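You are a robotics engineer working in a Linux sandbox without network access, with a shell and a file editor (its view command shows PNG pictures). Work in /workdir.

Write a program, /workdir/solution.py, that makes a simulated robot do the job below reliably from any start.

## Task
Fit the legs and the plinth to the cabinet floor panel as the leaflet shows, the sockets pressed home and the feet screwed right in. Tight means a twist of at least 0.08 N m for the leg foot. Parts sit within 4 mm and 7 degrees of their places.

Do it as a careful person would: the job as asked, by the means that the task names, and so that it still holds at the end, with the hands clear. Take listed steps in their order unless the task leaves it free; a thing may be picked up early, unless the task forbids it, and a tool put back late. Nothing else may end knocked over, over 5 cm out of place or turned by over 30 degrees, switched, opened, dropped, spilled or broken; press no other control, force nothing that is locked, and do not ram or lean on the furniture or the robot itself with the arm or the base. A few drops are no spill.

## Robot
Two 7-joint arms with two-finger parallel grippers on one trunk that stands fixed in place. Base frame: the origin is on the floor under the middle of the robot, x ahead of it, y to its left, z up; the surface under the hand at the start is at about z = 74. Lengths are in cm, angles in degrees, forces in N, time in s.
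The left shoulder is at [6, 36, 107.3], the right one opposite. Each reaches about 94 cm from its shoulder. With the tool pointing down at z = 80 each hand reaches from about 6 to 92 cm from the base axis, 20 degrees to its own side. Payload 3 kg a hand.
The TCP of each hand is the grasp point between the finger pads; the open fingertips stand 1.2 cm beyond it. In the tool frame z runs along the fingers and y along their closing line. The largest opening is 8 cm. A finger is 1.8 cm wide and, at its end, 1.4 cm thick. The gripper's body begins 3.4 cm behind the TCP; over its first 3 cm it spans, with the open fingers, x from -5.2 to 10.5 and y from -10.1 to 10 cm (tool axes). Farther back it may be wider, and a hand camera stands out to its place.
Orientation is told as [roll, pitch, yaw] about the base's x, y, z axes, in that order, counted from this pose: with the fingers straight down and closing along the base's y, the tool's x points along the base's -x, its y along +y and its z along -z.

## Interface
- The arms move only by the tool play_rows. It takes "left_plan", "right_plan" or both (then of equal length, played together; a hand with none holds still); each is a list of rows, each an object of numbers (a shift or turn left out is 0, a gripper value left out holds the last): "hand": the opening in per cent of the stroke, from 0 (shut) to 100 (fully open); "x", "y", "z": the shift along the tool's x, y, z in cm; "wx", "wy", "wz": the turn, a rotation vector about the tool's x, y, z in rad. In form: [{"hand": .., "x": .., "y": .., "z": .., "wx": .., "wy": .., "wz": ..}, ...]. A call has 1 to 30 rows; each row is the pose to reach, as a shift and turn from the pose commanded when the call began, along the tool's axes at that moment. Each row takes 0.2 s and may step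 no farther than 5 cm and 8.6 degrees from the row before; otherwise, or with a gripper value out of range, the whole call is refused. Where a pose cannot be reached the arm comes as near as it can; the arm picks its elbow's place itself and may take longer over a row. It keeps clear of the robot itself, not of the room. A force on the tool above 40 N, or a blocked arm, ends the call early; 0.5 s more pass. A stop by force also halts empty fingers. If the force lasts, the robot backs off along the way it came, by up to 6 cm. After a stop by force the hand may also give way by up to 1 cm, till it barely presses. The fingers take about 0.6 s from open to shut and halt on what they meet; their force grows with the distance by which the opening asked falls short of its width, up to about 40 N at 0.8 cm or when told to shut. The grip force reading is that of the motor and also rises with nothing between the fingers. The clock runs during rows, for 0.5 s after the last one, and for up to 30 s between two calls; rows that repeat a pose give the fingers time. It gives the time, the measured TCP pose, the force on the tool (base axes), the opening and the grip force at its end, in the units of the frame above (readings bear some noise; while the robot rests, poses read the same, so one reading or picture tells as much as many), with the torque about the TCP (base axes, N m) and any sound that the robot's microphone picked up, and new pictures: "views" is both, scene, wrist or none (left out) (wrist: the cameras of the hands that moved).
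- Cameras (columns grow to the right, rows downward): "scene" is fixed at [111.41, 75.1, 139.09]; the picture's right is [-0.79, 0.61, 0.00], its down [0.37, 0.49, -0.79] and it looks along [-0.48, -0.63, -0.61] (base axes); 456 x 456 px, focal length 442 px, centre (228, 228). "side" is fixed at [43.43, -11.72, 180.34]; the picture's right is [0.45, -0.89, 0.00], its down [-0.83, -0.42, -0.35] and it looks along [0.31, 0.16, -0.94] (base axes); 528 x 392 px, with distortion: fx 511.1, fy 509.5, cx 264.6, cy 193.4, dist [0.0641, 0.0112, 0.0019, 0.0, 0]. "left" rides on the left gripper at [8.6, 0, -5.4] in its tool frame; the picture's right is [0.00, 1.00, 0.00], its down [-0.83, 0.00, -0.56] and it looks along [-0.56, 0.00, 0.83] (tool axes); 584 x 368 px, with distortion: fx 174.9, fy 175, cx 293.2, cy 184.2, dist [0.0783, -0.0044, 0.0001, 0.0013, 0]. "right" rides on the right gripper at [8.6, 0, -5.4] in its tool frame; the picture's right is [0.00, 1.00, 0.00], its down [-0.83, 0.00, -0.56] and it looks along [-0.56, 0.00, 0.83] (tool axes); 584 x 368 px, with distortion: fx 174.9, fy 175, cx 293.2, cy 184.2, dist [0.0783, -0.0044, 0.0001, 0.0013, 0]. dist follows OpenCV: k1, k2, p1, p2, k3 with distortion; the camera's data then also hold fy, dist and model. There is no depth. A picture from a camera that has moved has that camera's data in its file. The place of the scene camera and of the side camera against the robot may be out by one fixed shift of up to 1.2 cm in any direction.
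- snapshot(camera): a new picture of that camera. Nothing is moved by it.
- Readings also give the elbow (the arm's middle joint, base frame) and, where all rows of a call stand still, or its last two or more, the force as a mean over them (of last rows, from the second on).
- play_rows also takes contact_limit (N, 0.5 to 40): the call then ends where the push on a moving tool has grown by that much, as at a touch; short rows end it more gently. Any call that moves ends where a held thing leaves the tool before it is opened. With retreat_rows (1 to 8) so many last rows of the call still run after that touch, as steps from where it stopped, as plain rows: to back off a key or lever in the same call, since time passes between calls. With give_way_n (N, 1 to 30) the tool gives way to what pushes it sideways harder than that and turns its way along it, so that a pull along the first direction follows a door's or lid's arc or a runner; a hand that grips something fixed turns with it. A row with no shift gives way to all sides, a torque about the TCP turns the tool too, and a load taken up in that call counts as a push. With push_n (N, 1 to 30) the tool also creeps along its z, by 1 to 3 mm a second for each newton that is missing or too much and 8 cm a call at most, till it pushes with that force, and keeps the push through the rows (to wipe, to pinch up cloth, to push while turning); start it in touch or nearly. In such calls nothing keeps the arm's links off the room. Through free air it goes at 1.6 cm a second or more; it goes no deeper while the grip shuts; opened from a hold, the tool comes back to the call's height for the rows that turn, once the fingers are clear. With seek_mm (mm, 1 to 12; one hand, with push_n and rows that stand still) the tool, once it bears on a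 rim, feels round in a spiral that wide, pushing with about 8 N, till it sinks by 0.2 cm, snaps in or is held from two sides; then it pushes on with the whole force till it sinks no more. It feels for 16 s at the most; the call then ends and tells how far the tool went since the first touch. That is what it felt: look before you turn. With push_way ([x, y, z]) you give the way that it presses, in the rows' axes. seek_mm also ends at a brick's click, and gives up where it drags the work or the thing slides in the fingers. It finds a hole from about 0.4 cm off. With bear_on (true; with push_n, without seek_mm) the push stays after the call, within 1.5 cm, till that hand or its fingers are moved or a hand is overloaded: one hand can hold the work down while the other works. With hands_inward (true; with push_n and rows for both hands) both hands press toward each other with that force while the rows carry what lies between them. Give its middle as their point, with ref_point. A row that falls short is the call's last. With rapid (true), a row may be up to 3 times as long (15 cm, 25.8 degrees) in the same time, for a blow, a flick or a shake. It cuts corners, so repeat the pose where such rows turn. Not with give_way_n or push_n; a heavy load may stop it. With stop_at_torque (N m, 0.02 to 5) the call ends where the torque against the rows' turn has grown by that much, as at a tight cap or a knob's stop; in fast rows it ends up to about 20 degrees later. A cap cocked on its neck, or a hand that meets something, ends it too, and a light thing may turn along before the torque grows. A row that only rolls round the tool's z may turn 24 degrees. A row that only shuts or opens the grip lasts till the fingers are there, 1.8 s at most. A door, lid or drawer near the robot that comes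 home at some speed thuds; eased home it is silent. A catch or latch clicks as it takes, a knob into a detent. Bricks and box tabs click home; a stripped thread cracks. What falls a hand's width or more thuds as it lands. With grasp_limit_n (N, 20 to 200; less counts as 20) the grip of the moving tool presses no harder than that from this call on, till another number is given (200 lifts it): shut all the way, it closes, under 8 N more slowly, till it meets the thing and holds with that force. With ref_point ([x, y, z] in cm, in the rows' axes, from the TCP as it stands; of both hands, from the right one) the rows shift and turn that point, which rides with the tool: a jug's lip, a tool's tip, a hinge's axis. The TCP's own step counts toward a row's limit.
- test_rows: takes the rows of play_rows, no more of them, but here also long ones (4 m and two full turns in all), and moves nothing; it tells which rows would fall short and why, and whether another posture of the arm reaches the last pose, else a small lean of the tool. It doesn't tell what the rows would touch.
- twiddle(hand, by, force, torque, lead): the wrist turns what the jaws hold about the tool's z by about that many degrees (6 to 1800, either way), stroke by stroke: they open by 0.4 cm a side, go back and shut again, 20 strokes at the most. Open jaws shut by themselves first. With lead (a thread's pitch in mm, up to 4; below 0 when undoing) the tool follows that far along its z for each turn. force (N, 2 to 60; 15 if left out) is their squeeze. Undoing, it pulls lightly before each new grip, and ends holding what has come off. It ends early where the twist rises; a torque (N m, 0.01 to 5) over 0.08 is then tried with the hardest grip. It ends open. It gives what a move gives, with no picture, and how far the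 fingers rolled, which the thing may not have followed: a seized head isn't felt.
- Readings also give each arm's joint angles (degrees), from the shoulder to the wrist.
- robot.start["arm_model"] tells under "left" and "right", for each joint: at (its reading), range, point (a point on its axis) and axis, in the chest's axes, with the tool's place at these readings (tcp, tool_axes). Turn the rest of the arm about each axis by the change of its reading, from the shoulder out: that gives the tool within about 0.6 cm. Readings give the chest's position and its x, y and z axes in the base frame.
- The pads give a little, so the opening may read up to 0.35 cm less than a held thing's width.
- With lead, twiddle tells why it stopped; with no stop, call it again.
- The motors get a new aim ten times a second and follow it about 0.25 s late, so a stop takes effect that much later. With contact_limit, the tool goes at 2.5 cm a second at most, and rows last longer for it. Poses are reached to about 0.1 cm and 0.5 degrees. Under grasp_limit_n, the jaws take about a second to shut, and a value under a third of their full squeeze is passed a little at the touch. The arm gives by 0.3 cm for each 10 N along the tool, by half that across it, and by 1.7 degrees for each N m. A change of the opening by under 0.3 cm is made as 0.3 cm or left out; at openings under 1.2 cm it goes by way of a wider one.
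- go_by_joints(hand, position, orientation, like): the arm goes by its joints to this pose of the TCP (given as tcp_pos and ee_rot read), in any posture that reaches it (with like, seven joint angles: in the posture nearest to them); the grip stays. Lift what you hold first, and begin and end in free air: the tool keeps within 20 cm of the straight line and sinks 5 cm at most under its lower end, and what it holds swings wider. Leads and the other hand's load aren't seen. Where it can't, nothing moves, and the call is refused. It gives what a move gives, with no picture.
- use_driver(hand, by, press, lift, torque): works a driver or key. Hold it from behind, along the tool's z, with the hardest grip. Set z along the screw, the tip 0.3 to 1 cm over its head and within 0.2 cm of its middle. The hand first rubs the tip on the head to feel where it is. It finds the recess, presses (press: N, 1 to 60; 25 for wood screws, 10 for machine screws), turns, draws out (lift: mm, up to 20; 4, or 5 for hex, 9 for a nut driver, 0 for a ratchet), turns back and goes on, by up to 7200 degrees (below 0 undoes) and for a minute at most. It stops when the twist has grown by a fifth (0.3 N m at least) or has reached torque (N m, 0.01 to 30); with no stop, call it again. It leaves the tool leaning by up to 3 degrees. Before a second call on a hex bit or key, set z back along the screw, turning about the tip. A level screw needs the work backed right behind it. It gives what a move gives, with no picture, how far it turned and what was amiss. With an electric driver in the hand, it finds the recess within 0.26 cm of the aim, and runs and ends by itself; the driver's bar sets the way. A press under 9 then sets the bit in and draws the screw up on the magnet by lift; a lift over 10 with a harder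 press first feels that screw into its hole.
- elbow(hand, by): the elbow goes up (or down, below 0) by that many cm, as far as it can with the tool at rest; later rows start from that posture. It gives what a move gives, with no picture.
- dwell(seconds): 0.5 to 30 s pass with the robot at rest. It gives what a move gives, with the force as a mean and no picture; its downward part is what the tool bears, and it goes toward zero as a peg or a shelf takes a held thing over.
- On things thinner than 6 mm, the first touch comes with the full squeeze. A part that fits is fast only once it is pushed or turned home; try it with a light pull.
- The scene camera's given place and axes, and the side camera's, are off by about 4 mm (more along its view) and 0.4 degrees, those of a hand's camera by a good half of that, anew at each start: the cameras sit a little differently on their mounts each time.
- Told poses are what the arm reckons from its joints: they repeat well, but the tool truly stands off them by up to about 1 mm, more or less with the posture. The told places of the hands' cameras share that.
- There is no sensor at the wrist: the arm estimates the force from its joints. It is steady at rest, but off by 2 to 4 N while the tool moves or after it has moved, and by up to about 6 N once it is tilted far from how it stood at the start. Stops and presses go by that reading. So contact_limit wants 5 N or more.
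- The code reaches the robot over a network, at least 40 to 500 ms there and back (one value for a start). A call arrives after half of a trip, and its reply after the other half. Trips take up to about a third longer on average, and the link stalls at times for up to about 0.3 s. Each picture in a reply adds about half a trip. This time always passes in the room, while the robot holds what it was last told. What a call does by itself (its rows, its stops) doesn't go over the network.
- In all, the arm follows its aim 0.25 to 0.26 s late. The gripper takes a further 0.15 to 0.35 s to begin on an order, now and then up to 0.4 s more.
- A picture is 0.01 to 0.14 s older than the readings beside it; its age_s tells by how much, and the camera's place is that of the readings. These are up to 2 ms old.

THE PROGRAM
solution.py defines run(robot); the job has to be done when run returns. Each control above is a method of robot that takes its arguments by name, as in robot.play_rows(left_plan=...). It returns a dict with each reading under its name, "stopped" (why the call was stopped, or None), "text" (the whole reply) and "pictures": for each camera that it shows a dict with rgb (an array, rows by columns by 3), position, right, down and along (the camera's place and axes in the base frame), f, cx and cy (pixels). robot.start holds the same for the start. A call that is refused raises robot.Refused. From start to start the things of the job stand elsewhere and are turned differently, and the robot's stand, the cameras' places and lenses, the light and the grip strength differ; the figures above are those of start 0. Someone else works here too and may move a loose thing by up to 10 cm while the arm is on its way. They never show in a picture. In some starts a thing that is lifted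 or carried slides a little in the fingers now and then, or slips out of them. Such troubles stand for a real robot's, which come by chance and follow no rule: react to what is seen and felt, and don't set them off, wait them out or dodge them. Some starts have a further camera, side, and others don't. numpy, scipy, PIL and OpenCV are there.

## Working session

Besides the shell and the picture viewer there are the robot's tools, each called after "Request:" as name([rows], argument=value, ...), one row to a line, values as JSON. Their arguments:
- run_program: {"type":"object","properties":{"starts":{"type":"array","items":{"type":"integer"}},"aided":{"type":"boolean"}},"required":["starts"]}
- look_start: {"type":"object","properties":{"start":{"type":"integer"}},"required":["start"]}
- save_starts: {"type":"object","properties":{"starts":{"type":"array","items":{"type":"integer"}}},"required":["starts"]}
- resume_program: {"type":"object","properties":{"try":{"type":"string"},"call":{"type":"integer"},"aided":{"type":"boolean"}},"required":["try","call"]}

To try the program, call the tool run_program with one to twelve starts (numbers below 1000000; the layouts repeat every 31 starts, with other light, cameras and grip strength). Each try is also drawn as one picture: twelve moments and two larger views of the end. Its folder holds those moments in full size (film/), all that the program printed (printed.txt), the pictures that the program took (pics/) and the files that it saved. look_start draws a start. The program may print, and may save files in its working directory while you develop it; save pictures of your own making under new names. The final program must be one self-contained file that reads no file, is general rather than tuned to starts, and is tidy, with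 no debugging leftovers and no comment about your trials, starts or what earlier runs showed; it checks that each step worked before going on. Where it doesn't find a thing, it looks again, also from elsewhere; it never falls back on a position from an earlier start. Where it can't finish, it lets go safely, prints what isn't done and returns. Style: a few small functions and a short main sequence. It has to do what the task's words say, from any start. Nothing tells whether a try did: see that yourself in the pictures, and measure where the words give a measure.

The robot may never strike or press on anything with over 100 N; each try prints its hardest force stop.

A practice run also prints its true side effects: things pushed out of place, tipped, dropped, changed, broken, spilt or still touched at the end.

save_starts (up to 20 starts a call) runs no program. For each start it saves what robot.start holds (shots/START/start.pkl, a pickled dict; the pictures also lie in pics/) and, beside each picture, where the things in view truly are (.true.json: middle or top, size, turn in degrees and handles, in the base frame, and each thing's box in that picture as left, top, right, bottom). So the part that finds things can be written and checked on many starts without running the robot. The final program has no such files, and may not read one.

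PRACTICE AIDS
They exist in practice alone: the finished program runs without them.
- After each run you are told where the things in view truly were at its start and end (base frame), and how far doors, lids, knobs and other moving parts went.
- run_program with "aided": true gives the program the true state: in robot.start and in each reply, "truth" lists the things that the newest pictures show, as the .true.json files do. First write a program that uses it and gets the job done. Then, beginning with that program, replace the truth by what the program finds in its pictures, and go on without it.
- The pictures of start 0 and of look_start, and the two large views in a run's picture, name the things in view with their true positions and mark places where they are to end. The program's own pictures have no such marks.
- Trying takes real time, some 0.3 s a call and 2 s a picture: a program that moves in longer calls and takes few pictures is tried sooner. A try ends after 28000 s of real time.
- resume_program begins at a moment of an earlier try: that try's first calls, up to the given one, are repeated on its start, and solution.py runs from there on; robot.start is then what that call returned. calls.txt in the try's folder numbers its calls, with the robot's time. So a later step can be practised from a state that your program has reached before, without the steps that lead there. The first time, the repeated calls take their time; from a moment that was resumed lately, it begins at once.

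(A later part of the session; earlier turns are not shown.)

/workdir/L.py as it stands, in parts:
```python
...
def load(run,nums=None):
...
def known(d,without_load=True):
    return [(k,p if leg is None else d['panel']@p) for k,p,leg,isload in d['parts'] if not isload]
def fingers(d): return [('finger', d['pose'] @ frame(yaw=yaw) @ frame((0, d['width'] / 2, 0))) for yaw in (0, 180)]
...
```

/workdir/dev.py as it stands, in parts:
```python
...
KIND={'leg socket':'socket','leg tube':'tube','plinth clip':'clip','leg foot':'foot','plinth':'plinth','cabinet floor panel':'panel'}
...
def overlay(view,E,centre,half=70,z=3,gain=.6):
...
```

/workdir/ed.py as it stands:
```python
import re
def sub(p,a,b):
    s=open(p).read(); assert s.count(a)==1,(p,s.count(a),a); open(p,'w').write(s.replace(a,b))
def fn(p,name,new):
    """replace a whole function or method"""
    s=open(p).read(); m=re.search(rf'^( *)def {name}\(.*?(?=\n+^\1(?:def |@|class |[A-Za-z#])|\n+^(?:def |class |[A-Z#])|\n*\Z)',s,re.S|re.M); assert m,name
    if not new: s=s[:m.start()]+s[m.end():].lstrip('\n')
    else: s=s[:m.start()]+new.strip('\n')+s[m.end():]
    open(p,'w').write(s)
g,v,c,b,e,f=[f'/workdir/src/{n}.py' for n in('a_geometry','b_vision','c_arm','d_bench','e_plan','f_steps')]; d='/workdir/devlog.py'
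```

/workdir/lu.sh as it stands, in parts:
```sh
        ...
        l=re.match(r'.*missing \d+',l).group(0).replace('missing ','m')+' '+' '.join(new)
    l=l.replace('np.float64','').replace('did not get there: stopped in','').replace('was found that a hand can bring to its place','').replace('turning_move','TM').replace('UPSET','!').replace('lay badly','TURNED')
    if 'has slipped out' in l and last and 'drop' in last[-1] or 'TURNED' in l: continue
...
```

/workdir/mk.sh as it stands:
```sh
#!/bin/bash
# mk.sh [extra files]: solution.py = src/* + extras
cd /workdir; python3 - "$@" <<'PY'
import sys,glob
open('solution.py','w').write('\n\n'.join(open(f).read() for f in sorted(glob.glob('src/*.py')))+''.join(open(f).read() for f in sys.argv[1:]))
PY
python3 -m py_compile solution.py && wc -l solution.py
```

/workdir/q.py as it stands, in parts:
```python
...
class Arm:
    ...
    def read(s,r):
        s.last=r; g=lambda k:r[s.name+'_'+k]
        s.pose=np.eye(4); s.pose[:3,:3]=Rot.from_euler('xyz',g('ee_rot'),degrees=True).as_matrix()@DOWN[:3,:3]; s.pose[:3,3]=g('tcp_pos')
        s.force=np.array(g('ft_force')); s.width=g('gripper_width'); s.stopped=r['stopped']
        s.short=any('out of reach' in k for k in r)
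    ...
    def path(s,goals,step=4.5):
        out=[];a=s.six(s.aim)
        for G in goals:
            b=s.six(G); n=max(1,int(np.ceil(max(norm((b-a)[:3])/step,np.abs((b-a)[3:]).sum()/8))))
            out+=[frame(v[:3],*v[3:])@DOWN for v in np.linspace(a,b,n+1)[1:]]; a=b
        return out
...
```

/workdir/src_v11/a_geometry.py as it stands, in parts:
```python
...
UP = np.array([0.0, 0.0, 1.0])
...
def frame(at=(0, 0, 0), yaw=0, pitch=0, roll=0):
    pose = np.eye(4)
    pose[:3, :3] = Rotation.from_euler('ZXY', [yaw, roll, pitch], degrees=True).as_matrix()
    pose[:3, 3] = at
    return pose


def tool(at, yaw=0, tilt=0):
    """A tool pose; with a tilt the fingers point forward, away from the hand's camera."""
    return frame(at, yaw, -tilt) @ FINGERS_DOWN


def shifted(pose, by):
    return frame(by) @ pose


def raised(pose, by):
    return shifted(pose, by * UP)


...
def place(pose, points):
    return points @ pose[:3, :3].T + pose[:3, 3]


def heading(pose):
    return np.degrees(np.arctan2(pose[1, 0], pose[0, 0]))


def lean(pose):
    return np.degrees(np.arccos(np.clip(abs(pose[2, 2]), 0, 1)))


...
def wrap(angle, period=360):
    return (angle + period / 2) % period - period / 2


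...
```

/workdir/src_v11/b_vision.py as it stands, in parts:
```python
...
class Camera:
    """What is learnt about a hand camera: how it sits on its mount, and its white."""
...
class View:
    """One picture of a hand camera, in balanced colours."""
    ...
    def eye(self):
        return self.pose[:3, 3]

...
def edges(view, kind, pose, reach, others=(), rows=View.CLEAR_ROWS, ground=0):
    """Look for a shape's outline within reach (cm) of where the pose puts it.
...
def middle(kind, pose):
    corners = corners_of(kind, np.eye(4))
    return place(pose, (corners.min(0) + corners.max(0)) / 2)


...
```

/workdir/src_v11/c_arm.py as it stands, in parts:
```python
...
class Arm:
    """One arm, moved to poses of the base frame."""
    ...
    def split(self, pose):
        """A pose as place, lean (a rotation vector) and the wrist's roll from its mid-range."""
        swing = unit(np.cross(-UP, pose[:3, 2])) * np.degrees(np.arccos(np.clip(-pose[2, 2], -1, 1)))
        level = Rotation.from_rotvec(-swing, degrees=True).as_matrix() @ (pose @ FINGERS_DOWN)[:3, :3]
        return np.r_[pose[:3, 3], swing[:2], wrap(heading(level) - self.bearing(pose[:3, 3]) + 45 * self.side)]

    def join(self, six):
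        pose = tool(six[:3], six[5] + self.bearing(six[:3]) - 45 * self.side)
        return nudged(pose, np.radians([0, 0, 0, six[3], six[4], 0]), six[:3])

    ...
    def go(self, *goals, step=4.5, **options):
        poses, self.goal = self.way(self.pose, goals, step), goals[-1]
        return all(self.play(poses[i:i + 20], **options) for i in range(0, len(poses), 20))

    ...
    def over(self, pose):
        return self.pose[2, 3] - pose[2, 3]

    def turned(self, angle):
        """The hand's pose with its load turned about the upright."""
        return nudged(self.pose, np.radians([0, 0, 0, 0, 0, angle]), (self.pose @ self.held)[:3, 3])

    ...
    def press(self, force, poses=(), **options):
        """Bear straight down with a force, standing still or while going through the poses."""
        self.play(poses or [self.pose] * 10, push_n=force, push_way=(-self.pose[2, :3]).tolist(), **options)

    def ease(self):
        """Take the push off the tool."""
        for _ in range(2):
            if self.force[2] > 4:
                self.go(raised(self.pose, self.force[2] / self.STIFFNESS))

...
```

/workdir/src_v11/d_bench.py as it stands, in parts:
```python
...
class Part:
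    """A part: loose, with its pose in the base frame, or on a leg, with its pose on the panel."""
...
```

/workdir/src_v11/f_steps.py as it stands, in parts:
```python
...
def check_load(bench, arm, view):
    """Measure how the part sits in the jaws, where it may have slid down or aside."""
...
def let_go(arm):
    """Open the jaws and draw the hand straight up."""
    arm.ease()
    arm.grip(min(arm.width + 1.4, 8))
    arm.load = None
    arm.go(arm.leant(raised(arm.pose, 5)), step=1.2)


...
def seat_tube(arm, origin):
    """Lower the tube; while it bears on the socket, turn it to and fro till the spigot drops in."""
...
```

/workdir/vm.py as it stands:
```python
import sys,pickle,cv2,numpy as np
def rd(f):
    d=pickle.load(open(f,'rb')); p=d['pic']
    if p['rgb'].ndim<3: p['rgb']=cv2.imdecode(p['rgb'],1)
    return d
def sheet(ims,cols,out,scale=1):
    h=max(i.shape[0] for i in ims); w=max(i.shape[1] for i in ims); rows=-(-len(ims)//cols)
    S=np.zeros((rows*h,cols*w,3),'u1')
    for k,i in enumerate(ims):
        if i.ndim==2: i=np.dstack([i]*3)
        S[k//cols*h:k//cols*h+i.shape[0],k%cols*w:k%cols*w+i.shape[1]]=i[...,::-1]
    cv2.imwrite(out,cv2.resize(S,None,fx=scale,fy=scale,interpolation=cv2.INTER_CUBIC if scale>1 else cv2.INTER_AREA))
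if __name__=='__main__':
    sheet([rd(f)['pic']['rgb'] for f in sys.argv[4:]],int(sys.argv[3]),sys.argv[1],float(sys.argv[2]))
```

```bash
cd /workdir && cat L.py | head -40; python3 - <<'EOF'
from ed import *
fn(f,'seat_tube','''def seat_tube(arm, origin):
    """Try the tube on the socket, turned a little farther to either side each time, till the spigot drops in."""
    for pose in [arm.turned(angle) for angle in sorted(np.arange(-28, 32, 3.5), key=abs)]:
        arm.go(raised(arm.pose, -arm.over(pose)), pose, step=0.8)
        if sink(arm, origin, 0.2) < 1.5:
            arm.press(12)
            return True
    return False
''')
EOF
cat > xr.py <<'EOF'


def run(robot):
    np.set_printoptions(precision=2, suppress=True, linewidth=200)
    arm = Arm(robot, 'right')
    def truth():
        r = robot.snapshot(camera='right')
        t = r['truth']; t = t['things'] if isinstance(t, dict) else t
        return [x for x in t if 'tube' in x['name'] and norm((x['centre'] - arm.pose[:3, 3])[:2]) < 4][0], [x for x in t if 'panel' in x['name']][0]
    tube, panel = truth()
    arm.held = inv(arm.pose) @ frame(np.array(tube['centre']) - 5.8 * UP)
    origin = raised(arm.pose, 75.8 - (tube['centre'][2] - 5.8))
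    top = arm.turned(-159 - tube['yaw'])
    print('top', arm.over(origin))
    hs = []
    global sink
    old = sink
    def sink(*a):
        h = old(*a); hs.append(f'{h:.2f}'); return h
    for dx, err in ((0, 12), (0, -3), (0.15, 2), (0.15, -6.4), (0.25, 2.6), (-0.2, -2.7), (0, 27), (0.15, 2.2)):
        arm.ease(); arm.go(raised(arm.pose, (top - arm.pose)[2, 3]), step=0.5)
        arm.go(shifted(top, (dx, 0, 0))); arm.go(arm.turned(err))
        hs.clear(); t = arm.reply['time_s']
        ok = seat_tube(arm, origin)
        print(dx, err, ok, ' '.join(hs), f'{arm.over(origin):.2f}', f"{arm.reply['time_s'] - t:.0f}s", [(x['centre'], x['yaw'], x['tilt']) for x in truth()])
    arm.ease(); arm.go(raised(arm.pose, (top - arm.pose)[2, 3]), step=0.5)
    arm.go(shifted(top, (0.15, 0, 0))); arm.go(arm.turned(2)); print('part way', sink(arm, origin, 1.6))
    let_go(arm); print([(x['centre'], x['yaw'], x['tilt']) for x in truth()])
EOF
./mk.sh xr.py
```

```text
"""load pictures logged by devlog"""
from dev import *
exec(src('a','b','c','d','e','f'))
def load(run,nums=None):
    fs=sorted(glob.glob(f'/workdir/runs/{run}/v*_*.pkl')); last={}
    out=[]
    for f in fs:
        n=int(f.split('/')[-1][1:4]); d=pickle.load(open(f,'rb')); last[d['hand']]=(d['mount'],d['white'])
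        if nums is None or n in nums:
            d=rd(f); d['n']=n; out.append(d)
    cams={}
    for h,(m,w) in last.items(): cams[h]=Camera(); cams[h].mount=m; cams[h].white=w
    for d in out: d['view']=View(d['pic'],cams[d['hand']])
    return out
def known(d,without_load=True):
    return [(k,p if leg is None else d['panel']@p) for k,p,leg,isload in d['parts'] if not isload]
def fingers(d): return [('finger', d['pose'] @ frame(yaw=yaw) @ frame((0, d['width'] / 2, 0))) for yaw in (0, 180)]
def true_near(d,kind,at):
    T=[tpose(t,frame)[1:]+(t,) for t in things(d['truth']) if KIND.get(t['name'])==kind]
    return min(T,key=lambda x:norm(x[0][:3,3]-at))
1719 solution.py
```

Request:
resume_program(try="055_start608", call=206, aided=true)

```text
start 608: the program ran to its end; ended at 556 s after 134 calls; force stops 0; side effects: none; picture: runs/059_start608/film.png
truly, at the start (base frame, cm): cabinet floor panel middle [74.0, 9.2, 74.9], turned -101.0 degrees; leg tube middle [83.2, -11.3, 80.2], turned -86.0 degrees; leg tube middle [83.6, -17.3, 80.2], turned -86.0 degrees; leg tube middle [84.1, -23.2, 80.2], turned -86.0 degrees; leg tube middle [84.5, -29.2, 80.2], turned -86.0 degrees; plinth clip middle [82.2, 42.1, 77.1], turned -100.0 degrees; plinth clip middle [80.7, 33.2, 77.1], turned -100.0 degrees; plinth middle [76.2, 50.4, 83.6], turned -10.0 degrees; leg socket middle [65.6, 45.0, 77.1], turned -100.0 degrees; leg foot middle [65.0, -16.6, 76.1], turned -86.0 degrees; leg socket middle [64.1, 36.2, 77.1], turned -100.0 degrees; leg foot middle [65.8, -26.6, 76.1], turned -86.0 degrees; leg socket middle [73.5, 43.6, 77.1], turned -100.0 degrees; leg foot middle [74.0, -16.0, 76.1], turned -86.0 degrees; leg socket middle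 [72.0, 34.8, 77.1], turned -100.0 degrees; leg foot middle [74.6, -35.7, 75.8], turned -138.0 degrees
truly, at the end (base frame, cm): cabinet floor panel middle [67.7, 9.6, 74.9], turned -99.0 degrees; leg tube middle [83.2, -11.3, 80.2], turned -86.0 degrees; leg tube middle [83.6, -17.3, 80.2], turned -86.0 degrees; leg tube middle [73.6, -0.3, 82.0], turned -159.0 degrees; leg tube middle [76.5, 17.0, 82.0], turned -99.0 degrees; plinth clip middle [82.2, 42.1, 77.1], turned -100.0 degrees; plinth clip middle [80.7, 33.2, 77.1], turned -100.0 degrees; plinth middle [76.2, 50.4, 83.6], turned -10.0 degrees; leg socket middle [76.5, 17.0, 76.5], turned -99.0 degrees; leg foot middle [65.0, -16.6, 76.1], turned -86.0 degrees; leg socket middle [56.7, 2.5, 76.5], turned -99.0 degrees; leg foot middle [65.8, -26.6, 76.1], turned -86.0 degrees; leg socket middle [73.6, -0.3, 76.5], turned 81.0 degrees; leg foot middle [74.0, -16.0, 76.1], turned -86.0 degrees; leg socket middle [59.5, 19.8, 76.6], turned -99.0 degrees; leg foot middle [74.6, -35.7, 75.8], turned -138.0 degrees
top 2.3000000000000114
0 12 True 2.28 2.24 2.33 2.19 2.33 0.35 0.35 19s [([73.7, -0.2, 82.0], -158.0, 1), ([67.7, 9.6, 74.9], -99.0, 0)]
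0 -3 True 2.16 2.24 0.37 0.37 11s [([73.7, -0.3, 82.0], -159.0, 0), ([67.7, 9.6, 74.9], -99.0, 0)]
0.15 2 True 0.59 0.49 7s [([73.8, -0.2, 82.1], -158.0, 2), ([67.7, 9.6, 74.9], -99.0, 0)]
0.15 -6.4 True 2.23 2.27 2.15 2.32 0.40 0.40 17s [([73.8, -0.2, 82.0], -159.0, 1), ([67.7, 9.6, 74.9], -99.0, 0)]
0.25 2.6 True 1.39 1.22 7s [([73.9, -0.2, 82.8], -157.0, 2), ([67.7, 9.6, 74.9], -99.0, 0)]
-0.2 -2.7 True 2.19 2.27 0.41 0.38 11s [([73.7, -0.3, 82.0], -160.0, 0), ([67.7, 9.6, 74.9], -99.0, 0)]
0 27 True 2.41 2.42 2.43 2.39 2.41 2.38 2.39 2.34 2.41 2.28 2.38 2.23 2.34 0.42 0.40 49s [([73.7, -0.3, 82.0], -158.0, 1), ([67.7, 9.6, 74.9], -99.0, 0)]
0.15 2.2 True 0.43 0.43 6s [([73.8, -0.3, 82.0], -159.0, 1), ([67.7, 9.6, 74.9], -99.0, 0)]
part way 1.5799999999999983
[([73.6, -0.3, 82.0], -159.0, 0), ([67.7, 9.6, 74.9], -99.0, 0)]
```

```bash
cd /workdir && cp clean_054.py solution.py; grep -n "^def grasps" -A22 src/e_plan.py; sed -n 120,166p src/a_geometry.py; sed -n 1,86p src/b_vision.py; cat runs/055_start608/pics/237_right.json; grep -n "tube" runs/056_start608/log.txt | cut -c1-170 | head -20
```

```text
9:def grasps(kind):
10-    """The ways to hold a part for fitting: tool poses in its frame, each with what speaks against it."""
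11-    spec = KINDS[kind]
12-    yaws = {'clip': (90, -90), 'plinth': (90, -90), 'socket': range(0, 360, 30)}.get(kind, range(0, 360, 15))
13-    spots = {'clip': [(0.86, 0)], 'plinth': [(0, 0), (0, 2), (0, 4)]}.get(kind, [(0, 0)])
14-    backs = {'socket': (0, 0.4, 0.8), 'foot': (0, 0.4, 0.8), 'clip': (0, 0.3)}.get(kind, [0])
15-    for tilt in sorted({sign * tilt for tilt in spec.tilts for sign in (1, -1)}):
16-        height = spec.tips + 1.2 * np.cos(np.radians(tilt)) + 0.9 * abs(np.sin(np.radians(tilt)))
17-        for yaw, (x, y), back in itertools.product(yaws, spots, backs):
18-            on_corners = kind == 'socket' and yaw % 60 > 0
19-            yield tool((x, y, height), yaw, tilt) @ frame(-back * UP), y / 3 + on_corners + 4 * back
20-
21-
22-def pinches(part):
23-    """The ways to merely pick a part up as it lies: tool poses in its frame, their cost and their width."""
24-    points = points_of(part.kind)
25-    spots = [TUBE_GRIP, 6 * UP, 3 * UP, UP] if part.kind == 'tube' else [points.mean(0)]
26-    for spot, yaw, tilt, back in itertools.product(spots, range(0, 360, 10), range(-50, 51, 10), np.arange(0, 3, 0.5)):
27-        grasp = inv(part.pose) @ tool(place(part.pose, spot), yaw, tilt) @ frame(-back * UP)
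28-        _, across, along = place(inv(grasp), points).T
29-        line, width = abs(grasp[:3, 1]), 2 * abs(across).max()
30-        askew = line[2] + line[:2].min() * (part.kind in ('socket', 'clip'))
31-        if -3.2 < along.min() < 0.5 and width < (4.6 if part.kind == 'tube' else 7.4):
    turns = np.arange(sides) * 2 * np.pi / sides
    return Solid([(r * np.cos(a), y + r * np.sin(a), z) for a in turns for r, z in np.broadcast(radii, zs)], rim)


TABLE, PANEL_TOP, TRAY_TOP = 74.0, 75.8, 76.4
SAFE_LEVEL = 91.0  # no part stands higher
PANEL_HALF = (14.6, 13.2)
LEGS = [(7.5, 8.8), (7.5, -8.8), (-9.7, 8.8), (-9.7, -8.8)]  # the first two at the green edge
PEG = 1.6

# Each shape stands as it does when fitted, with its x toward the green edge.
SHAPES = {
    'socket': [box((-2.17, 2.17), (-2.77, 2.77), (0, 0.4)), rod(2.02, (0.4, 2.6)),
               rod(0.4, (-1.1, 0), y=PEG, sides=8), rod(0.4, (-1.1, 0), y=-PEG, sides=8),
               rod(1.5, (2.59, 2.6), sides=6, rim=True)],
    'tube': [rod(1.48, (0.05, 2.15), sides=6), rod((1.6, 1.6, 1.42), (2.15, 11.4, 11.6))],
    'clip': [rod(2.06, (0, 1.4)), box((1.9, 3.5), (-0.28, 0.28), (0, 1.4)), box((3.5, 3.75), (-1, 1), (0, 1.4)),
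             rod(1.64, (1.39, 1.4), sides=32, rim=True), rod(2.06, (1.39, 1.4), rim=True),
             box((2.2, 3.4), (-0.28, 0.28), (1.39, 1.4), rim=True), box((3.5, 3.75), (-1, 1), (1.39, 1.4), rim=True)],
    'foot': [rod(1.0, (0, 2.2), sides=12), rod(2.62, (2.2, 3.5))],
    'plinth': [box((-0.8, 0.8), (-13.2, 13.2), (0, 14.5)),
               box((-1.7, -0.8), (7.3, 10.3), (1.85, 4.5)), box((-1.7, -0.8), (-10.3, -7.3), (1.85, 4.5))],
    'panel': [box((-PANEL_HALF[0], PANEL_HALF[0]), (-PANEL_HALF[1], PANEL_HALF[1]), (TABLE - PANEL_TOP, 0))],
    'spigot': [rod(1.48, (0.05, 2.15), sides=6)],
    'ring': [rod(2.06, (0, 1.4))],
    'tab': [box((1.9, 3.5), (-0.28, 0.28), (0, 1.4)), box((3.5, 3.75), (-1, 1), (0, 1.4))],
    'finger': [Solid([(x, y, z) for x in (-1, 1) for z, thick in ((1.3, 1.5), (-3.4, 3)) for y in (0, thick)])],
    'holes': [rod(0.47, (-0.01, 0), y=y, sides=12) for y in (PEG, -PEG)],
}
SIZES = {kind: max(norm(solid.corners, axis=1).max() for solid in shape) + 0.3 for kind, shape in SHAPES.items()}

# The kinds in the leaflet's order. legs: where they go, in turn; grip: the least and most width between
# the jaws; tips: the fingertips' height on the part; period: the turn after which it fits again; hover: how
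# far over its entry it is held for a last look. Heights over the panel: entry, where it meets what takes
# it; release, where the hand lets go; home, where it ends.
Kind = namedtuple('Kind', 'legs grip tips tilts period hover entry release home')
KINDS = {
    'socket': Kind((2, 3, 0, 1), (3.3, 4.4), 0.7, (0, 12, 25, 38), 180, 6, 1.1, 0, 0),
    'tube': Kind((0, 1, 2, 3), (2.8, 3.5), 7.75, (0, 12, 24, 36), 60, 4.5, 2.6, 0.4, 0.4),
    'clip': Kind((1, 0), (5.4, 6.1), 0.25, (0, 8), 360, 5, 12, 7.9, 2.6),
    'foot': Kind((0, 1, 2, 3), (4.8, 5.6), 2.2, (0, 14, 28, 40, 52), 15, 4.5, 12, 11.45, 9.85),
    'plinth': Kind((0,), (1.2, 1.9), 10.7, (0, 5), 360, 4, 4, 0, 0),
}


def over_panel(panel, points):
    return (abs(place(inv(panel), points)[..., :2]) < PANEL_HALF).all(-1)
# ---------------------------------------------------------------- seeing

class Camera:
    """What is learnt about a hand camera: how it sits on its mount, and its white."""

    def __init__(self):
        self.mount = np.eye(4)
        self.white = None


class View:
    """One picture of a hand camera, in balanced colours."""
    CLEAR_ROWS = 228  # the fingers stand below this row

    def __init__(self, picture, camera):
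        self.camera = camera
        self.told = np.eye(4)
        self.told[:3] = np.transpose([picture[key] for key in ('right', 'down', 'along', 'position')])
        self.focus = np.array([picture['f'], picture.get('fy', picture['f'])])
        self.centre = np.array([picture['cx'], picture['cy']])
        self.lens = picture.get('dist', np.zeros(5))
        rgb = cv2.GaussianBlur(np.float32(picture['rgb']), (0, 0), 0.7)
        if camera.white is None:
            camera.white = white_of(rgb)
        self.rgb = rgb / camera.white / rgb.mean()
        self.light = self.rgb.mean(2)
        self.blue = self.rgb[..., 2] - self.rgb[..., 0]
        self.cues = np.dstack([self.light, 2 * abs(self.blue)])  # all round is lighter or more coloured than a part

    @property
    def pose(self):
        return self.told @ self.camera.mount

    @property
    def eye(self):
        return self.pose[:3, 3]

    def project(self, points):
        x, y, z = np.moveaxis(place(inv(self.pose), points), -1, 0)
        x, y = np.clip([x, y] / np.maximum(z, 0.01), -2.2, 2.2)
        k1, k2, p1, p2, k3 = self.lens
        r = x * x + y * y
        bulge = 1 + r * (k1 + r * (k2 + r * k3)) + 2 * (p1 * y + p2 * x)
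        return np.stack([x * bulge + p2 * r, y * bulge + p1 * r], -1) * self.focus + self.centre

    def sample(self, image, points, rows=CLEAR_ROWS):
        """The image's values at these points of the room; NaN where they are out of sight."""
        spots = np.float32(self.project(points)).reshape(-1, 2)
        sheet = np.resize(spots, (len(spots) // 256 + 1, 256, 2))
        values = cv2.remap(image[:rows], sheet, None, cv2.INTER_LINEAR, borderValue=(np.nan,) * 4)
        return values.reshape(-1, *image.shape[2:])[:len(spots)].reshape(points.shape[:-1] + image.shape[2:])

    def on_level(self, points, level):
        """Where the sight lines through the points meet a level."""
        sight = points - self.eye
        return self.eye + sight * (level - self.eye[2]) / np.minimum(sight[..., 2:], -1e-3)

    def passes(self, target, point):
        """How near the sight line to the target comes to a point."""
        sight, offset = target - self.eye, point - self.eye
        return norm(offset - sight * np.clip(offset @ sight / (sight @ sight), 0, 1))

    def clear_of(self, things):
        """An image that is 0 where one of the things shows and 1 elsewhere."""
        image = np.ones_like(self.light)
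        for points in (place(pose, solid.points) for kind, pose in things for solid in SHAPES[kind]):
            cv2.fillConvexPoly(image, cv2.convexHull(np.int32(self.project(points))), 0)
        return cv2.erode(image, None)

    def bare(self, points, panel):
        """Whether bare table, tray or panel shows at the points, so that nothing stands there."""
        blue, light = self.sample(self.blue, points), self.sample(self.light, points)
        board = self.sample(self.light, place(panel, np.mgrid[-14:15, -13:14, :1].T.reshape(-1, 3)))
        white = light > 0.8 * np.nanpercentile(np.append(board, [1] * 20), 75)
        white &= over_panel(panel, self.on_level(points, PANEL_TOP))
        return (blue > 0.13 * (light + 0.4)) | (-blue > 0.21 * (light + 0.3)) | white


def white_of(rgb):
    """The colour cast of a picture, from its bright and nearly grey pixels."""
    pixels = rgb.reshape(-1, 3)
    pixels = pixels[pixels.max(1) < 245]
    pixels = pixels[pixels.min(1) > np.percentile(pixels.min(1), 75)]
    return np.float32(np.median(pixels / pixels.mean(1, keepdims=True), 0) / [1.02, 1.01, 0.97])


{"position": [70.66, -3.9, 97.3], "right": [-0.7769, 0.6296, -0.0031], "down": [0.5179, 0.6418, 0.5655], "along": [0.358, 0.4377, -0.8247], "f": 174.9, "cx": 293.2, "cy": 184.2, "fy": 175.0, "dist": [0.0783, -0.0044, 0.0001, 0.0013, 0], "model": "radial", "age_s": 0.102}6:89s #45 search v17 missing 0 foot[ 65.7 -26.6  76.1] foot[ 65.  -16.6  76.1] foot[ 73.9 -15.9  76.1] socket[64.  36.2 77.2] socket[71.8 34.8 77.2] tube[ 84.5 -29.2  80.
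55:327s #152 search v47 missing 0 foot[ 65.7 -26.6  76.1] foot[ 65.  -16.6  76.1] foot[ 73.9 -15.9  76.1] tube[ 84.5 -29.2  80.2] tube[ 83.1 -11.3  80.2] clip[80.5 33.3 7
80:416s #192 next_move tube [ 83.98 -23.24  74.37] -> leg 2 right tilt 0 cost 2.1
86:448s #208 check_load v60 tube q0.95 w3.19 err[-0.1  -0.05  0.16] yaw-2.6 lean4.3/4
94:462s #217 sits v61 tube 2 q0.90 err[-0.03  0.01  0.  ] yaw-1.3 lean0.0/0
95:462s #217 inspect True tube 2 tube[59.7 19.9 82. ]y-98t0 socket[59.7 19.8 76.6]y-99t0
96:462s #217 next_move tube [59.67 19.91 76.2 ] -> leg 0 left tilt 0 cost 0.0
102:484s #229 check_load v64 tube q0.92 w3.19 err[-0.14  0.04  0.11] yaw11.3 lean0.6/1
112:502s #240 sits v65 tube 0 q0.85 err[-0.09  0.01  0.  ] yaw1.6 lean0.0/0
113:502s #240 inspect True tube 0 tube[76.7 17.1 82. ]y-101t0 socket[76.7 17.1 76.6]y-99t0
114:502s #240 next_move tube [ 84.48 -29.19  74.37] -> leg 1 right tilt 0 cost 0.0
120:530s #256 check_load v70 tube q0.89 w3.1 err[-0.01  0.02  0.15] yaw0.6 lean2.6/3
126:544s #265 sits v71 tube 1 q0.96 err[-0.01  0.06  0.  ] yaw-0.1 lean0.0/0
127:544s #265 inspect True tube 1 tube[73.8 -0.3 82. ]y-39t0 socket[73.8 -0.3 76.5]y81t0
128:544s #265 next_move tube [ 83.59 -17.25  74.37] -> leg 2 right tilt 0 cost 0.8
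133:568s #279 check_load v76 tube q0.88 w3.17 err[-0.06  0.08  0.11] yaw2.8 lean4.5/4
143:586s #291 sits v77 tube 2 q0.89 err[-0.02  0.01  0.  ] yaw-1.3 lean0.0/0
144:586s #291 inspect True tube 2 tube[59.7 19.9 82. ]y-98t0 socket[59.7 19.9 76.6]y-99t0
145:586s #291 next_move tube [ 83.1  -11.26  74.38] -> leg 3 right tilt 12 cost 0.7
150:608s #305 check_load v82 tube q0.98 w3.19 err[0.02 0.06 0.02] yaw4.9 lean0.6/0
```

```bash
cd /workdir && cat > h82.py <<'EOF'
from L import *
import json
from PIL import Image
D=load('056_start608',[70]); d=D[0]; cam=d['view'].camera
rel=inv(d['pose'])@d['view'].told
class A: pass
class B:
    def things(s): return []
ims=[]
arm=A(); arm.load=Part('tube',None); arm.width=3.07; arm.held=inv(tool((0,0,8.95),0,0))
arm.fingers=lambda: Arm.fingers(arm)
for n in (237,262,269,292,295):
    p=json.load(open(f'runs/055_start608/pics/{n}_right.json')); p['rgb']=np.array(Image.open(f'runs/055_start608/pics/{n}_right.png').convert('RGB'))
    v=View(p,cam); arm.pose=v.told@inv(rel)
    q=check_load(B(),arm,v); at=arm.pose@arm.held
    print(n,arm.pose[:3,3],'q',round(q,2),'bottom in tool',arm.held[:3,3],'lean',lean(at).round(1))
    ims.append(overlay(v,[edges(v,'tube',at,.2,arm.fingers(),rows=330)],middle('tube',at),half=80,z=3))
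sheet(ims,3,'o.png',1)
EOF
OMP_NUM_THREADS=1 python3 h82.py
```

```text
237 [76.06  2.84 91.84] q 0.58 bottom in tool [-0.01 -0.04 11.41] lean 0.4
262 [ 77.56   0.05 101.2 ] q 0.77 bottom in tool [-0.1  -0.05 11.37] lean 4.3
269 [80.88  0.39 91.79] q 0.88 bottom in tool [-0.18 -0.05 11.34] lean 10.4
292 [ 79.06   2.98 102.34] q 0.84 bottom in tool [-0.17 -0.04 11.39] lean 12.4
295 [78.95  3.05 93.21] q 0.81 bottom in tool [-0.18 -0.04 11.45] lean 8.5
```

View /workdir/o.png

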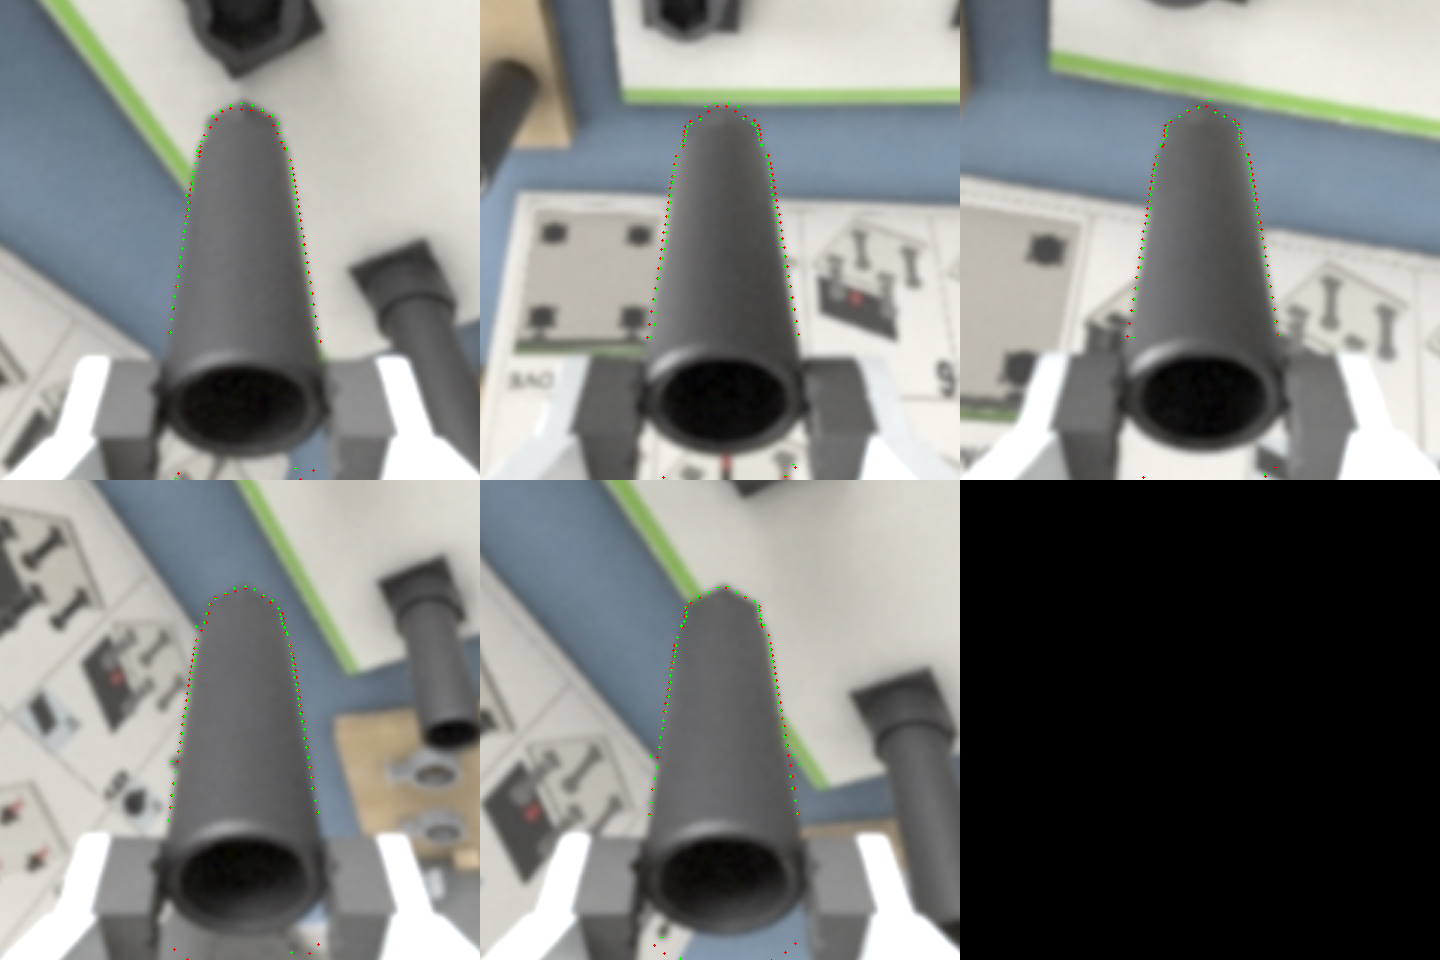

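```bash
cd /workdir; cat h8.py; cat > h83.py <<'EOF'
"""collect all in-hand views with truth -> inhand.pkl (file, kind, true slide, logged error)"""
import glob,re,pickle,numpy as np
R=[]
for f in sorted(glob.glob('runs/0[3-5]*/log.txt')):
    for m in re.finditer(r'check_load v(\d+) (\w+) q([\d.]+) w([\d.]+) err\[(.*?)\] yaw(\S+) lean([\d.]+)/(\d+)',open(f).read()):
        R.append((f[5:-8],int(m.group(1)),m.group(2),float(m.group(3)),np.array(m.group(5).split(),float),float(m.group(6))))
import os
from dev import *
out=[]
for run,n,kind,q,err,yaw in R:
    fs=glob.glob(f'runs/{run}/v{n:03d}_*.pkl')
    if not fs: continue
    d=pickle.load(open(fs[0],'rb'))
    if d['held'] is None: continue
    mid={'socket':(0,0,.75),'tube':(0,0,5.8),'clip':(.86,0,.7),'foot':(0,0,1.75)}[kind]
    c=(d['pose']@d['held']@np.r_[mid,1])[:3]
    T=[t for t in things(d['truth']) if KIND.get(t['name'])==kind]
    if not T: continue
    t=min(T,key=lambda t:np.linalg.norm(t['centre']-c))
    out.append((run,n,kind,q,err,yaw,c[2]-t['centre'][2]))
pickle.dump(out,open('inhand.pkl','wb'))
for kind in ('socket','tube','clip','foot'):
    K=[o for o in out if o[2]==kind]; print(kind,len(K),'z err pct',np.percentile([abs(o[4][2]) for o in K],[50,90,99,100]).round(2))
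    print('   slid:',[(o[0][:3]+o[0][9:],o[1],round(o[6],1),o[4][2].round(1),o[3]) for o in K if abs(o[6])>.45 or abs(o[4][2])>.4])
EOF
OMP_NUM_THREADS=1 python3 h83.py | sed 's/np.float64//g' | fold -w 220
```

```text
"""sits / sight / check_load over the logged pictures"""
from L import *
import collections,types
import os; exec(os.environ.get('V',''),check_load.__globals__)
R=collections.defaultdict(list)
for run in sys.argv[1:]:
    ds=load(run,list(range(1,18))+[int(f.split('/')[-1][1:4]) for f in glob.glob(f'runs/{run}/v*_line_up.pkl')]); v0=[d['view'] for d in ds[:17]]
    for c in {v.camera for v in v0}: c.mount=np.eye(4)
    calibrate(v0,spot_panel(v0[:9])[0])
    for d in ds[17:]:
        v=d['view']; B=Bench.__new__(Bench); B.panel=d['panel']; B.parts=[]; arm=Arm.__new__(Arm); arm.load=None; B.arms=[arm]
        for k,p,leg,l in d['parts']:
            q=Part(k,p); q.leg=leg; B.parts.append(q)
            if l: arm.load=q
        arm.pose,arm.held,arm.width=d['pose'],d['held'],d['width']
        if d['load']=='plinth' or d['load'] not in os.environ.get('K',d['load'] or '').split() or not KINDS[d['load']].grip[0]<d['width']: continue
        def err(k,P):
            try: T,t=true_near(d,k,P[:3,3])
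            except ValueError: return [9,9,9,9]
            return [*(place(P,np.array(MID[k],float))-t['centre']),wrap(heading(P)-heading(T),{'socket':180,'tube':60,'foot':1e-9}.get(k,360))]
        near=lambda P:min(P,key=lambda q:norm(middle(q.kind,B.where(q))-d['pose'][:3,3]+(0,0,5)))
        if d['tag']=='inspect' and 0:
            P=[q for q in B.parts if q.leg is not None]; top=list(KINDS)[max(list(KINDS).index(q.kind) for q in P)]
            q=near([q for q in P if q.kind==top]); B.follow_panel([v]); s=B.sits(q,[v]); R['sits',q.kind].append([s,0,0,0,0])
            if s<.55: print(run,d['n'],'sits',q.kind,round(s,2),np.array(err(q.kind,B.where(q))))
        if d['tag']=='line_up' and arm.load and (arm.pose@arm.held)[2,3]<75.8+KINDS[arm.load.kind].entry+KINDS[arm.load.kind].hover+2.5:
            try: s=check_load(B,arm,v)
            except Upset: continue
            e=err(arm.load.kind,arm.pose@arm.held)
            if norm(e[:3])>.33 or abs(e[3])>9 or s<.5: print(run,d['n'],'load',arm.load.kind,round(s,2),np.array(e))
            if norm(e[:3])<3: R['load',arm.load.kind].append([s,*e])
for k in sorted(R):
    a=np.array(R[k]); print(k,len(a),'q min/mean',a[:,0].min().round(2),a[:,0].mean().round(2),'rms',np.sqrt((a[:,1:]**2).mean(0)))
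socket 415 z err pct [0.03 0.09 0.16 0.27]
   slid: [('040423', 28, (1.5), (-0.1), 0.9), ('045513', 36, (1.5), (0.0), 0.91), ('052514', 32, (1.5), (-0.1), 0.73)]
tube 546 z err pct [0.08 0.17 0.45 0.68]
   slid: [('0302', 91, (1.2), (0.0), 0.84), ('030337', 106, (1.5), (0.2), 0.97), ('030340', 61, (1.9), (0.1), 0.84), ('031381', 58, (-0.1), (-0.6), 0.69), ('031389', 42, (2.7), (0.3), 0.82), ('034375', 52, (-0.4), (-0.4)
, 0.78), ('034378', 58, (-0.5), (-0.4), 0.71), ('035406', 42, (-0.1), (-0.7), 0.66), ('035406', 52, (1.2), (0.4), 0.92), ('036405', 495, (2.0), (0.3), 1.0), ('036405', 524, (1.2), (0.6), 0.97), ('036408', 89, (1.3), (0.6
), 0.79), ('036414', 65, (2.6), (0.2), 0.73), ('038422', 42, (2.8), (0.4), 0.98), ('038422', 46, (1.2), (0.0), 0.97), ('039420', 42, (1.2), (0.0), 0.66), ('039430', 124, (2.9), (0.4), 0.66), ('044503', 58, (2.0), (0.2), 
0.92), ('047527', 54, (-0.0), (-0.6), 0.78), ('053330', 64, (1.6), (0.2), 1.0)]
clip 176 z err pct [0.04 0.12 0.33 0.56]
   slid: [('034378', 91, (-0.0), (-0.6), 0.61)]
foot 241 z err pct [0.04 0.11 0.25 0.8 ]
   slid: [('035403', 72, (0.6), (0.0), 0.69), ('035406', 89, (0.6), (0.0), 0.56), ('035409', 77, (0.5), (-0.0), 0.76), ('047524', 96, (0.6), (0.1), 0.91), ('052514', 88, (0.7), (0.0), 0.52), ('052528', 96, (0.8), (0.8), 
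0.73), ('052528', 97, (0.5), (0.0), 0.91)]
```

```bash
cd /workdir && sed -n 60,121p src/a_geometry.py; cat > h84.py <<'EOF'
"""tube in hand: cache views, then evaluate variants"""
from L import *
import json,os
from PIL import Image
if not os.path.exists('tubes.pkl'):
    O=[o for o in pickle.load(open('inhand.pkl','rb')) if o[2]=='tube' and not o[0].startswith('030')]
    rng=np.random.default_rng(0)
    O=[o for o in O if abs(o[6])>.4 or abs(o[4][2])>.3 or abs(o[5])>12 or rng.random()<.3]
    C=[]
    for o in O:
        d=pickle.load(open(glob.glob(f'runs/{o[0]}/v{o[1]:03d}_*.pkl')[0],'rb')); d['name']=f'{o[0]}:{o[1]}'; C.append(d)
    d0=pickle.load(open(glob.glob('runs/056_start608/v070_*.pkl')[0],'rb')); rel=inv(d0['pose'])@load('056_start608',[70])[0]['view'].told
    for n in (237,):
        p=json.load(open(f'runs/055_start608/pics/{n}_right.json')); rgb=np.array(Image.open(f'runs/055_start608/pics/{n}_right.png').convert('RGB'))
        told=np.eye(4); told[:3]=np.transpose([p[k] for k in ('right','down','along','position')]); p['rgb']=cv2.imencode('.png',rgb)[1]
        pose=told@inv(rel); c=place(pose,np.array([0,0,6.4]))
        C.append(dict(d0,pic=p,pose=pose,width=3.07,held=inv(tool((0,0,8.95),0,0)),name='608',truth=[dict(name='leg tube',centre=c.tolist(),yaw=-147.,tilt=0)]))
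    pickle.dump(C,open('tubes.pkl','wb'))
C=pickle.load(open('tubes.pkl','rb'))
class A: pass
def evaluate(check,show=True,only=None):
    E=[]
    for d in C:
        if only and d['name'] not in only: continue
        cam=Camera(); cam.mount=d['mount']; cam.white=d['white']; v=View(dict(d['pic'],rgb=cv2.imdecode(d['pic']['rgb'],1)),cam)
        arm=A(); arm.load=Part('tube',None); arm.width,arm.pose,arm.held=d['width'],d['pose'],d['held']; arm.fingers=lambda: Arm.fingers(arm)
        b=A(); b.things=lambda: known(d)
        before=middle('tube',arm.pose@arm.held)
        q=check(b,arm,v); P=arm.pose@arm.held; c=place(P,5.8*UP)
        t=min([t for t in things(d['truth']) if t['name']=='leg tube'],key=lambda t:norm(t['centre']-c))
        e=[*(c-t['centre']),wrap(heading(P)-t['yaw']-90,60),q]; E.append(e)
        if show and (abs(e[2])>.35 or q<.55): print(d['name'],np.array(e),'slid',round(before[2]-t['centre'][2],1))
    E=np.array(E); print(len(E),'z',np.percentile(abs(E[:,2]),[50,90,99,100]),'xy',np.percentile(norm(E[:,:2],axis=1),[50,90,100]),'yaw',np.percentile(abs(E[:,3]),[50,75,90]))
if __name__=='__main__': evaluate(check_load)
EOF
time OMP_NUM_THREADS=1 python3 h84.py
```

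```text
def lean(pose):
    return np.degrees(np.arccos(np.clip(abs(pose[2, 2]), 0, 1)))


def angle_between(one, other):
    return np.degrees(np.arccos(np.clip(((one * other)[:3, :3].sum() - 1) / 2, -1, 1)))


def wrap(angle, period=360):
    return (angle + period / 2) % period - period / 2


def unit(vectors):
    return vectors / (norm(vectors, axis=-1, keepdims=True) + 1e-12)


# ---------------------------------------------------------------- shapes

class Solid:
    """A convex piece of a shape, with points strung along its edges; a rim is only a line on a top face."""

    def __init__(self, corners, rim=False):
        self.corners, self.rim = np.array(corners, float), rim
        hull = ConvexHull(self.corners)
        self.planes = np.unique(hull.equations.round(6), axis=0)
        marks = []
        for face, k in np.ndindex(hull.neighbors.shape):
            one, other = hull.equations[[face, hull.neighbors[face, k]], :3]
            if face < hull.neighbors[face, k] and one @ other < 0.9999:
                a, b = self.corners[np.delete(hull.simplices[face], k)]
                count = max(int(norm(b - a) / (0.25 if rim else 0.35)), 1)
                marks += [(a + (b - a) * (i + 0.5) / count, b - a, one, other) for i in range(count)]
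        self.points, self.ways, self.one, self.other = np.transpose(marks, (1, 0, 2))

    def outline(self, eye):
        """The edge points on the outline seen from eye, their outward normals, and whether they are a rim's."""
        sight = self.points - eye
        chosen = (sight * self.one).sum(1) * (sight * self.other).sum(1) < 0
        chosen &= not self.rim or unit(sight.mean(0))[2] < -0.15
        normals = unit(np.cross(self.ways[chosen], sight[chosen]))
        outward = np.sign((normals * (self.one + self.other)[chosen]).sum(1))
        return self.points[chosen], normals * outward[:, None], np.full(len(normals), self.rim)

    def entry(self, eye, points):
        """Where the sight lines to the points enter the solid (1 at the point, inf if never)."""
        slope = (points - eye) @ self.planes[:, :3].T + 1e-12
        cross = -(self.planes[:, :3] @ eye + self.planes[:, 3]) / slope
        first = np.where(slope < 0, cross, 0).max(1)
        return np.where(first < np.where(slope > 0, cross, np.inf).min(1), first, np.inf)

    def depth(self, points):
        """Roughly how far inside the points lie; below zero outside."""
        return -(points @ self.planes[:, :3].T + self.planes[:, 3]).max(-1)


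def box(xs, ys, zs, rim=False):
    return Solid(list(itertools.product(xs, ys, zs)), rim)


def rod(radii, zs, y=0, sides=24, rim=False):
    turns = np.arange(sides) * 2 * np.pi / sides
    return Solid([(r * np.cos(a), y + r * np.sin(a), z) for a in turns for r, z in np.broadcast(radii, zs)], rim)
031_start381:58 [-0.04  0.01 -0.56  4.26  0.71] slid -0.0
034_start372:48 [  0.12  -0.03  -0.35 -14.26   0.76] slid -0.3
034_start375:52 [ 0.02  0.1  -0.42  7.52  0.79] slid -0.3
034_start378:58 [-0.01  0.05 -0.44  6.12  0.67] slid -0.4
034_start379:95 [  0.08  -0.06  -0.37 -16.83   0.8 ] slid -0.4
034_start383:42 [  0.04  -0.11  -0.37 -18.77   0.72] slid -0.4
035_start406:42 [-0.1  -0.12 -0.68 -6.16  0.66] slid -0.0
035_start406:52 [-0.07 -0.13  0.45 -6.76  0.92] slid 1.2
036_start405:524 [-0.1   0.05  0.57 -0.4   0.97] slid 1.2
036_start408:89 [ -0.16  -0.1    0.64 -10.52   0.79] slid 1.3
038_start422:42 [-0.08 -0.16  0.39 -4.48  0.98] slid 2.8
039_start430:124 [ 0.03 -0.05  0.39 -0.89  0.66] slid 3.0
040_start426:64 [-0.15  0.18  0.06  5.48  0.43] slid 0.1
047_start527:54 [-0.01 -0.04 -0.55  7.23  0.78] slid -0.0
608 [ 0.03 -0.02  0.8  12.59  0.58] slid 3.3
166 z [0.09 0.24 0.65 0.8 ] xy [0.09 0.16 0.29] yaw [ 3.6   6.95 12.8 ]
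real	0m26.135s
user	0m25.435s
sys	0m0.195s
```

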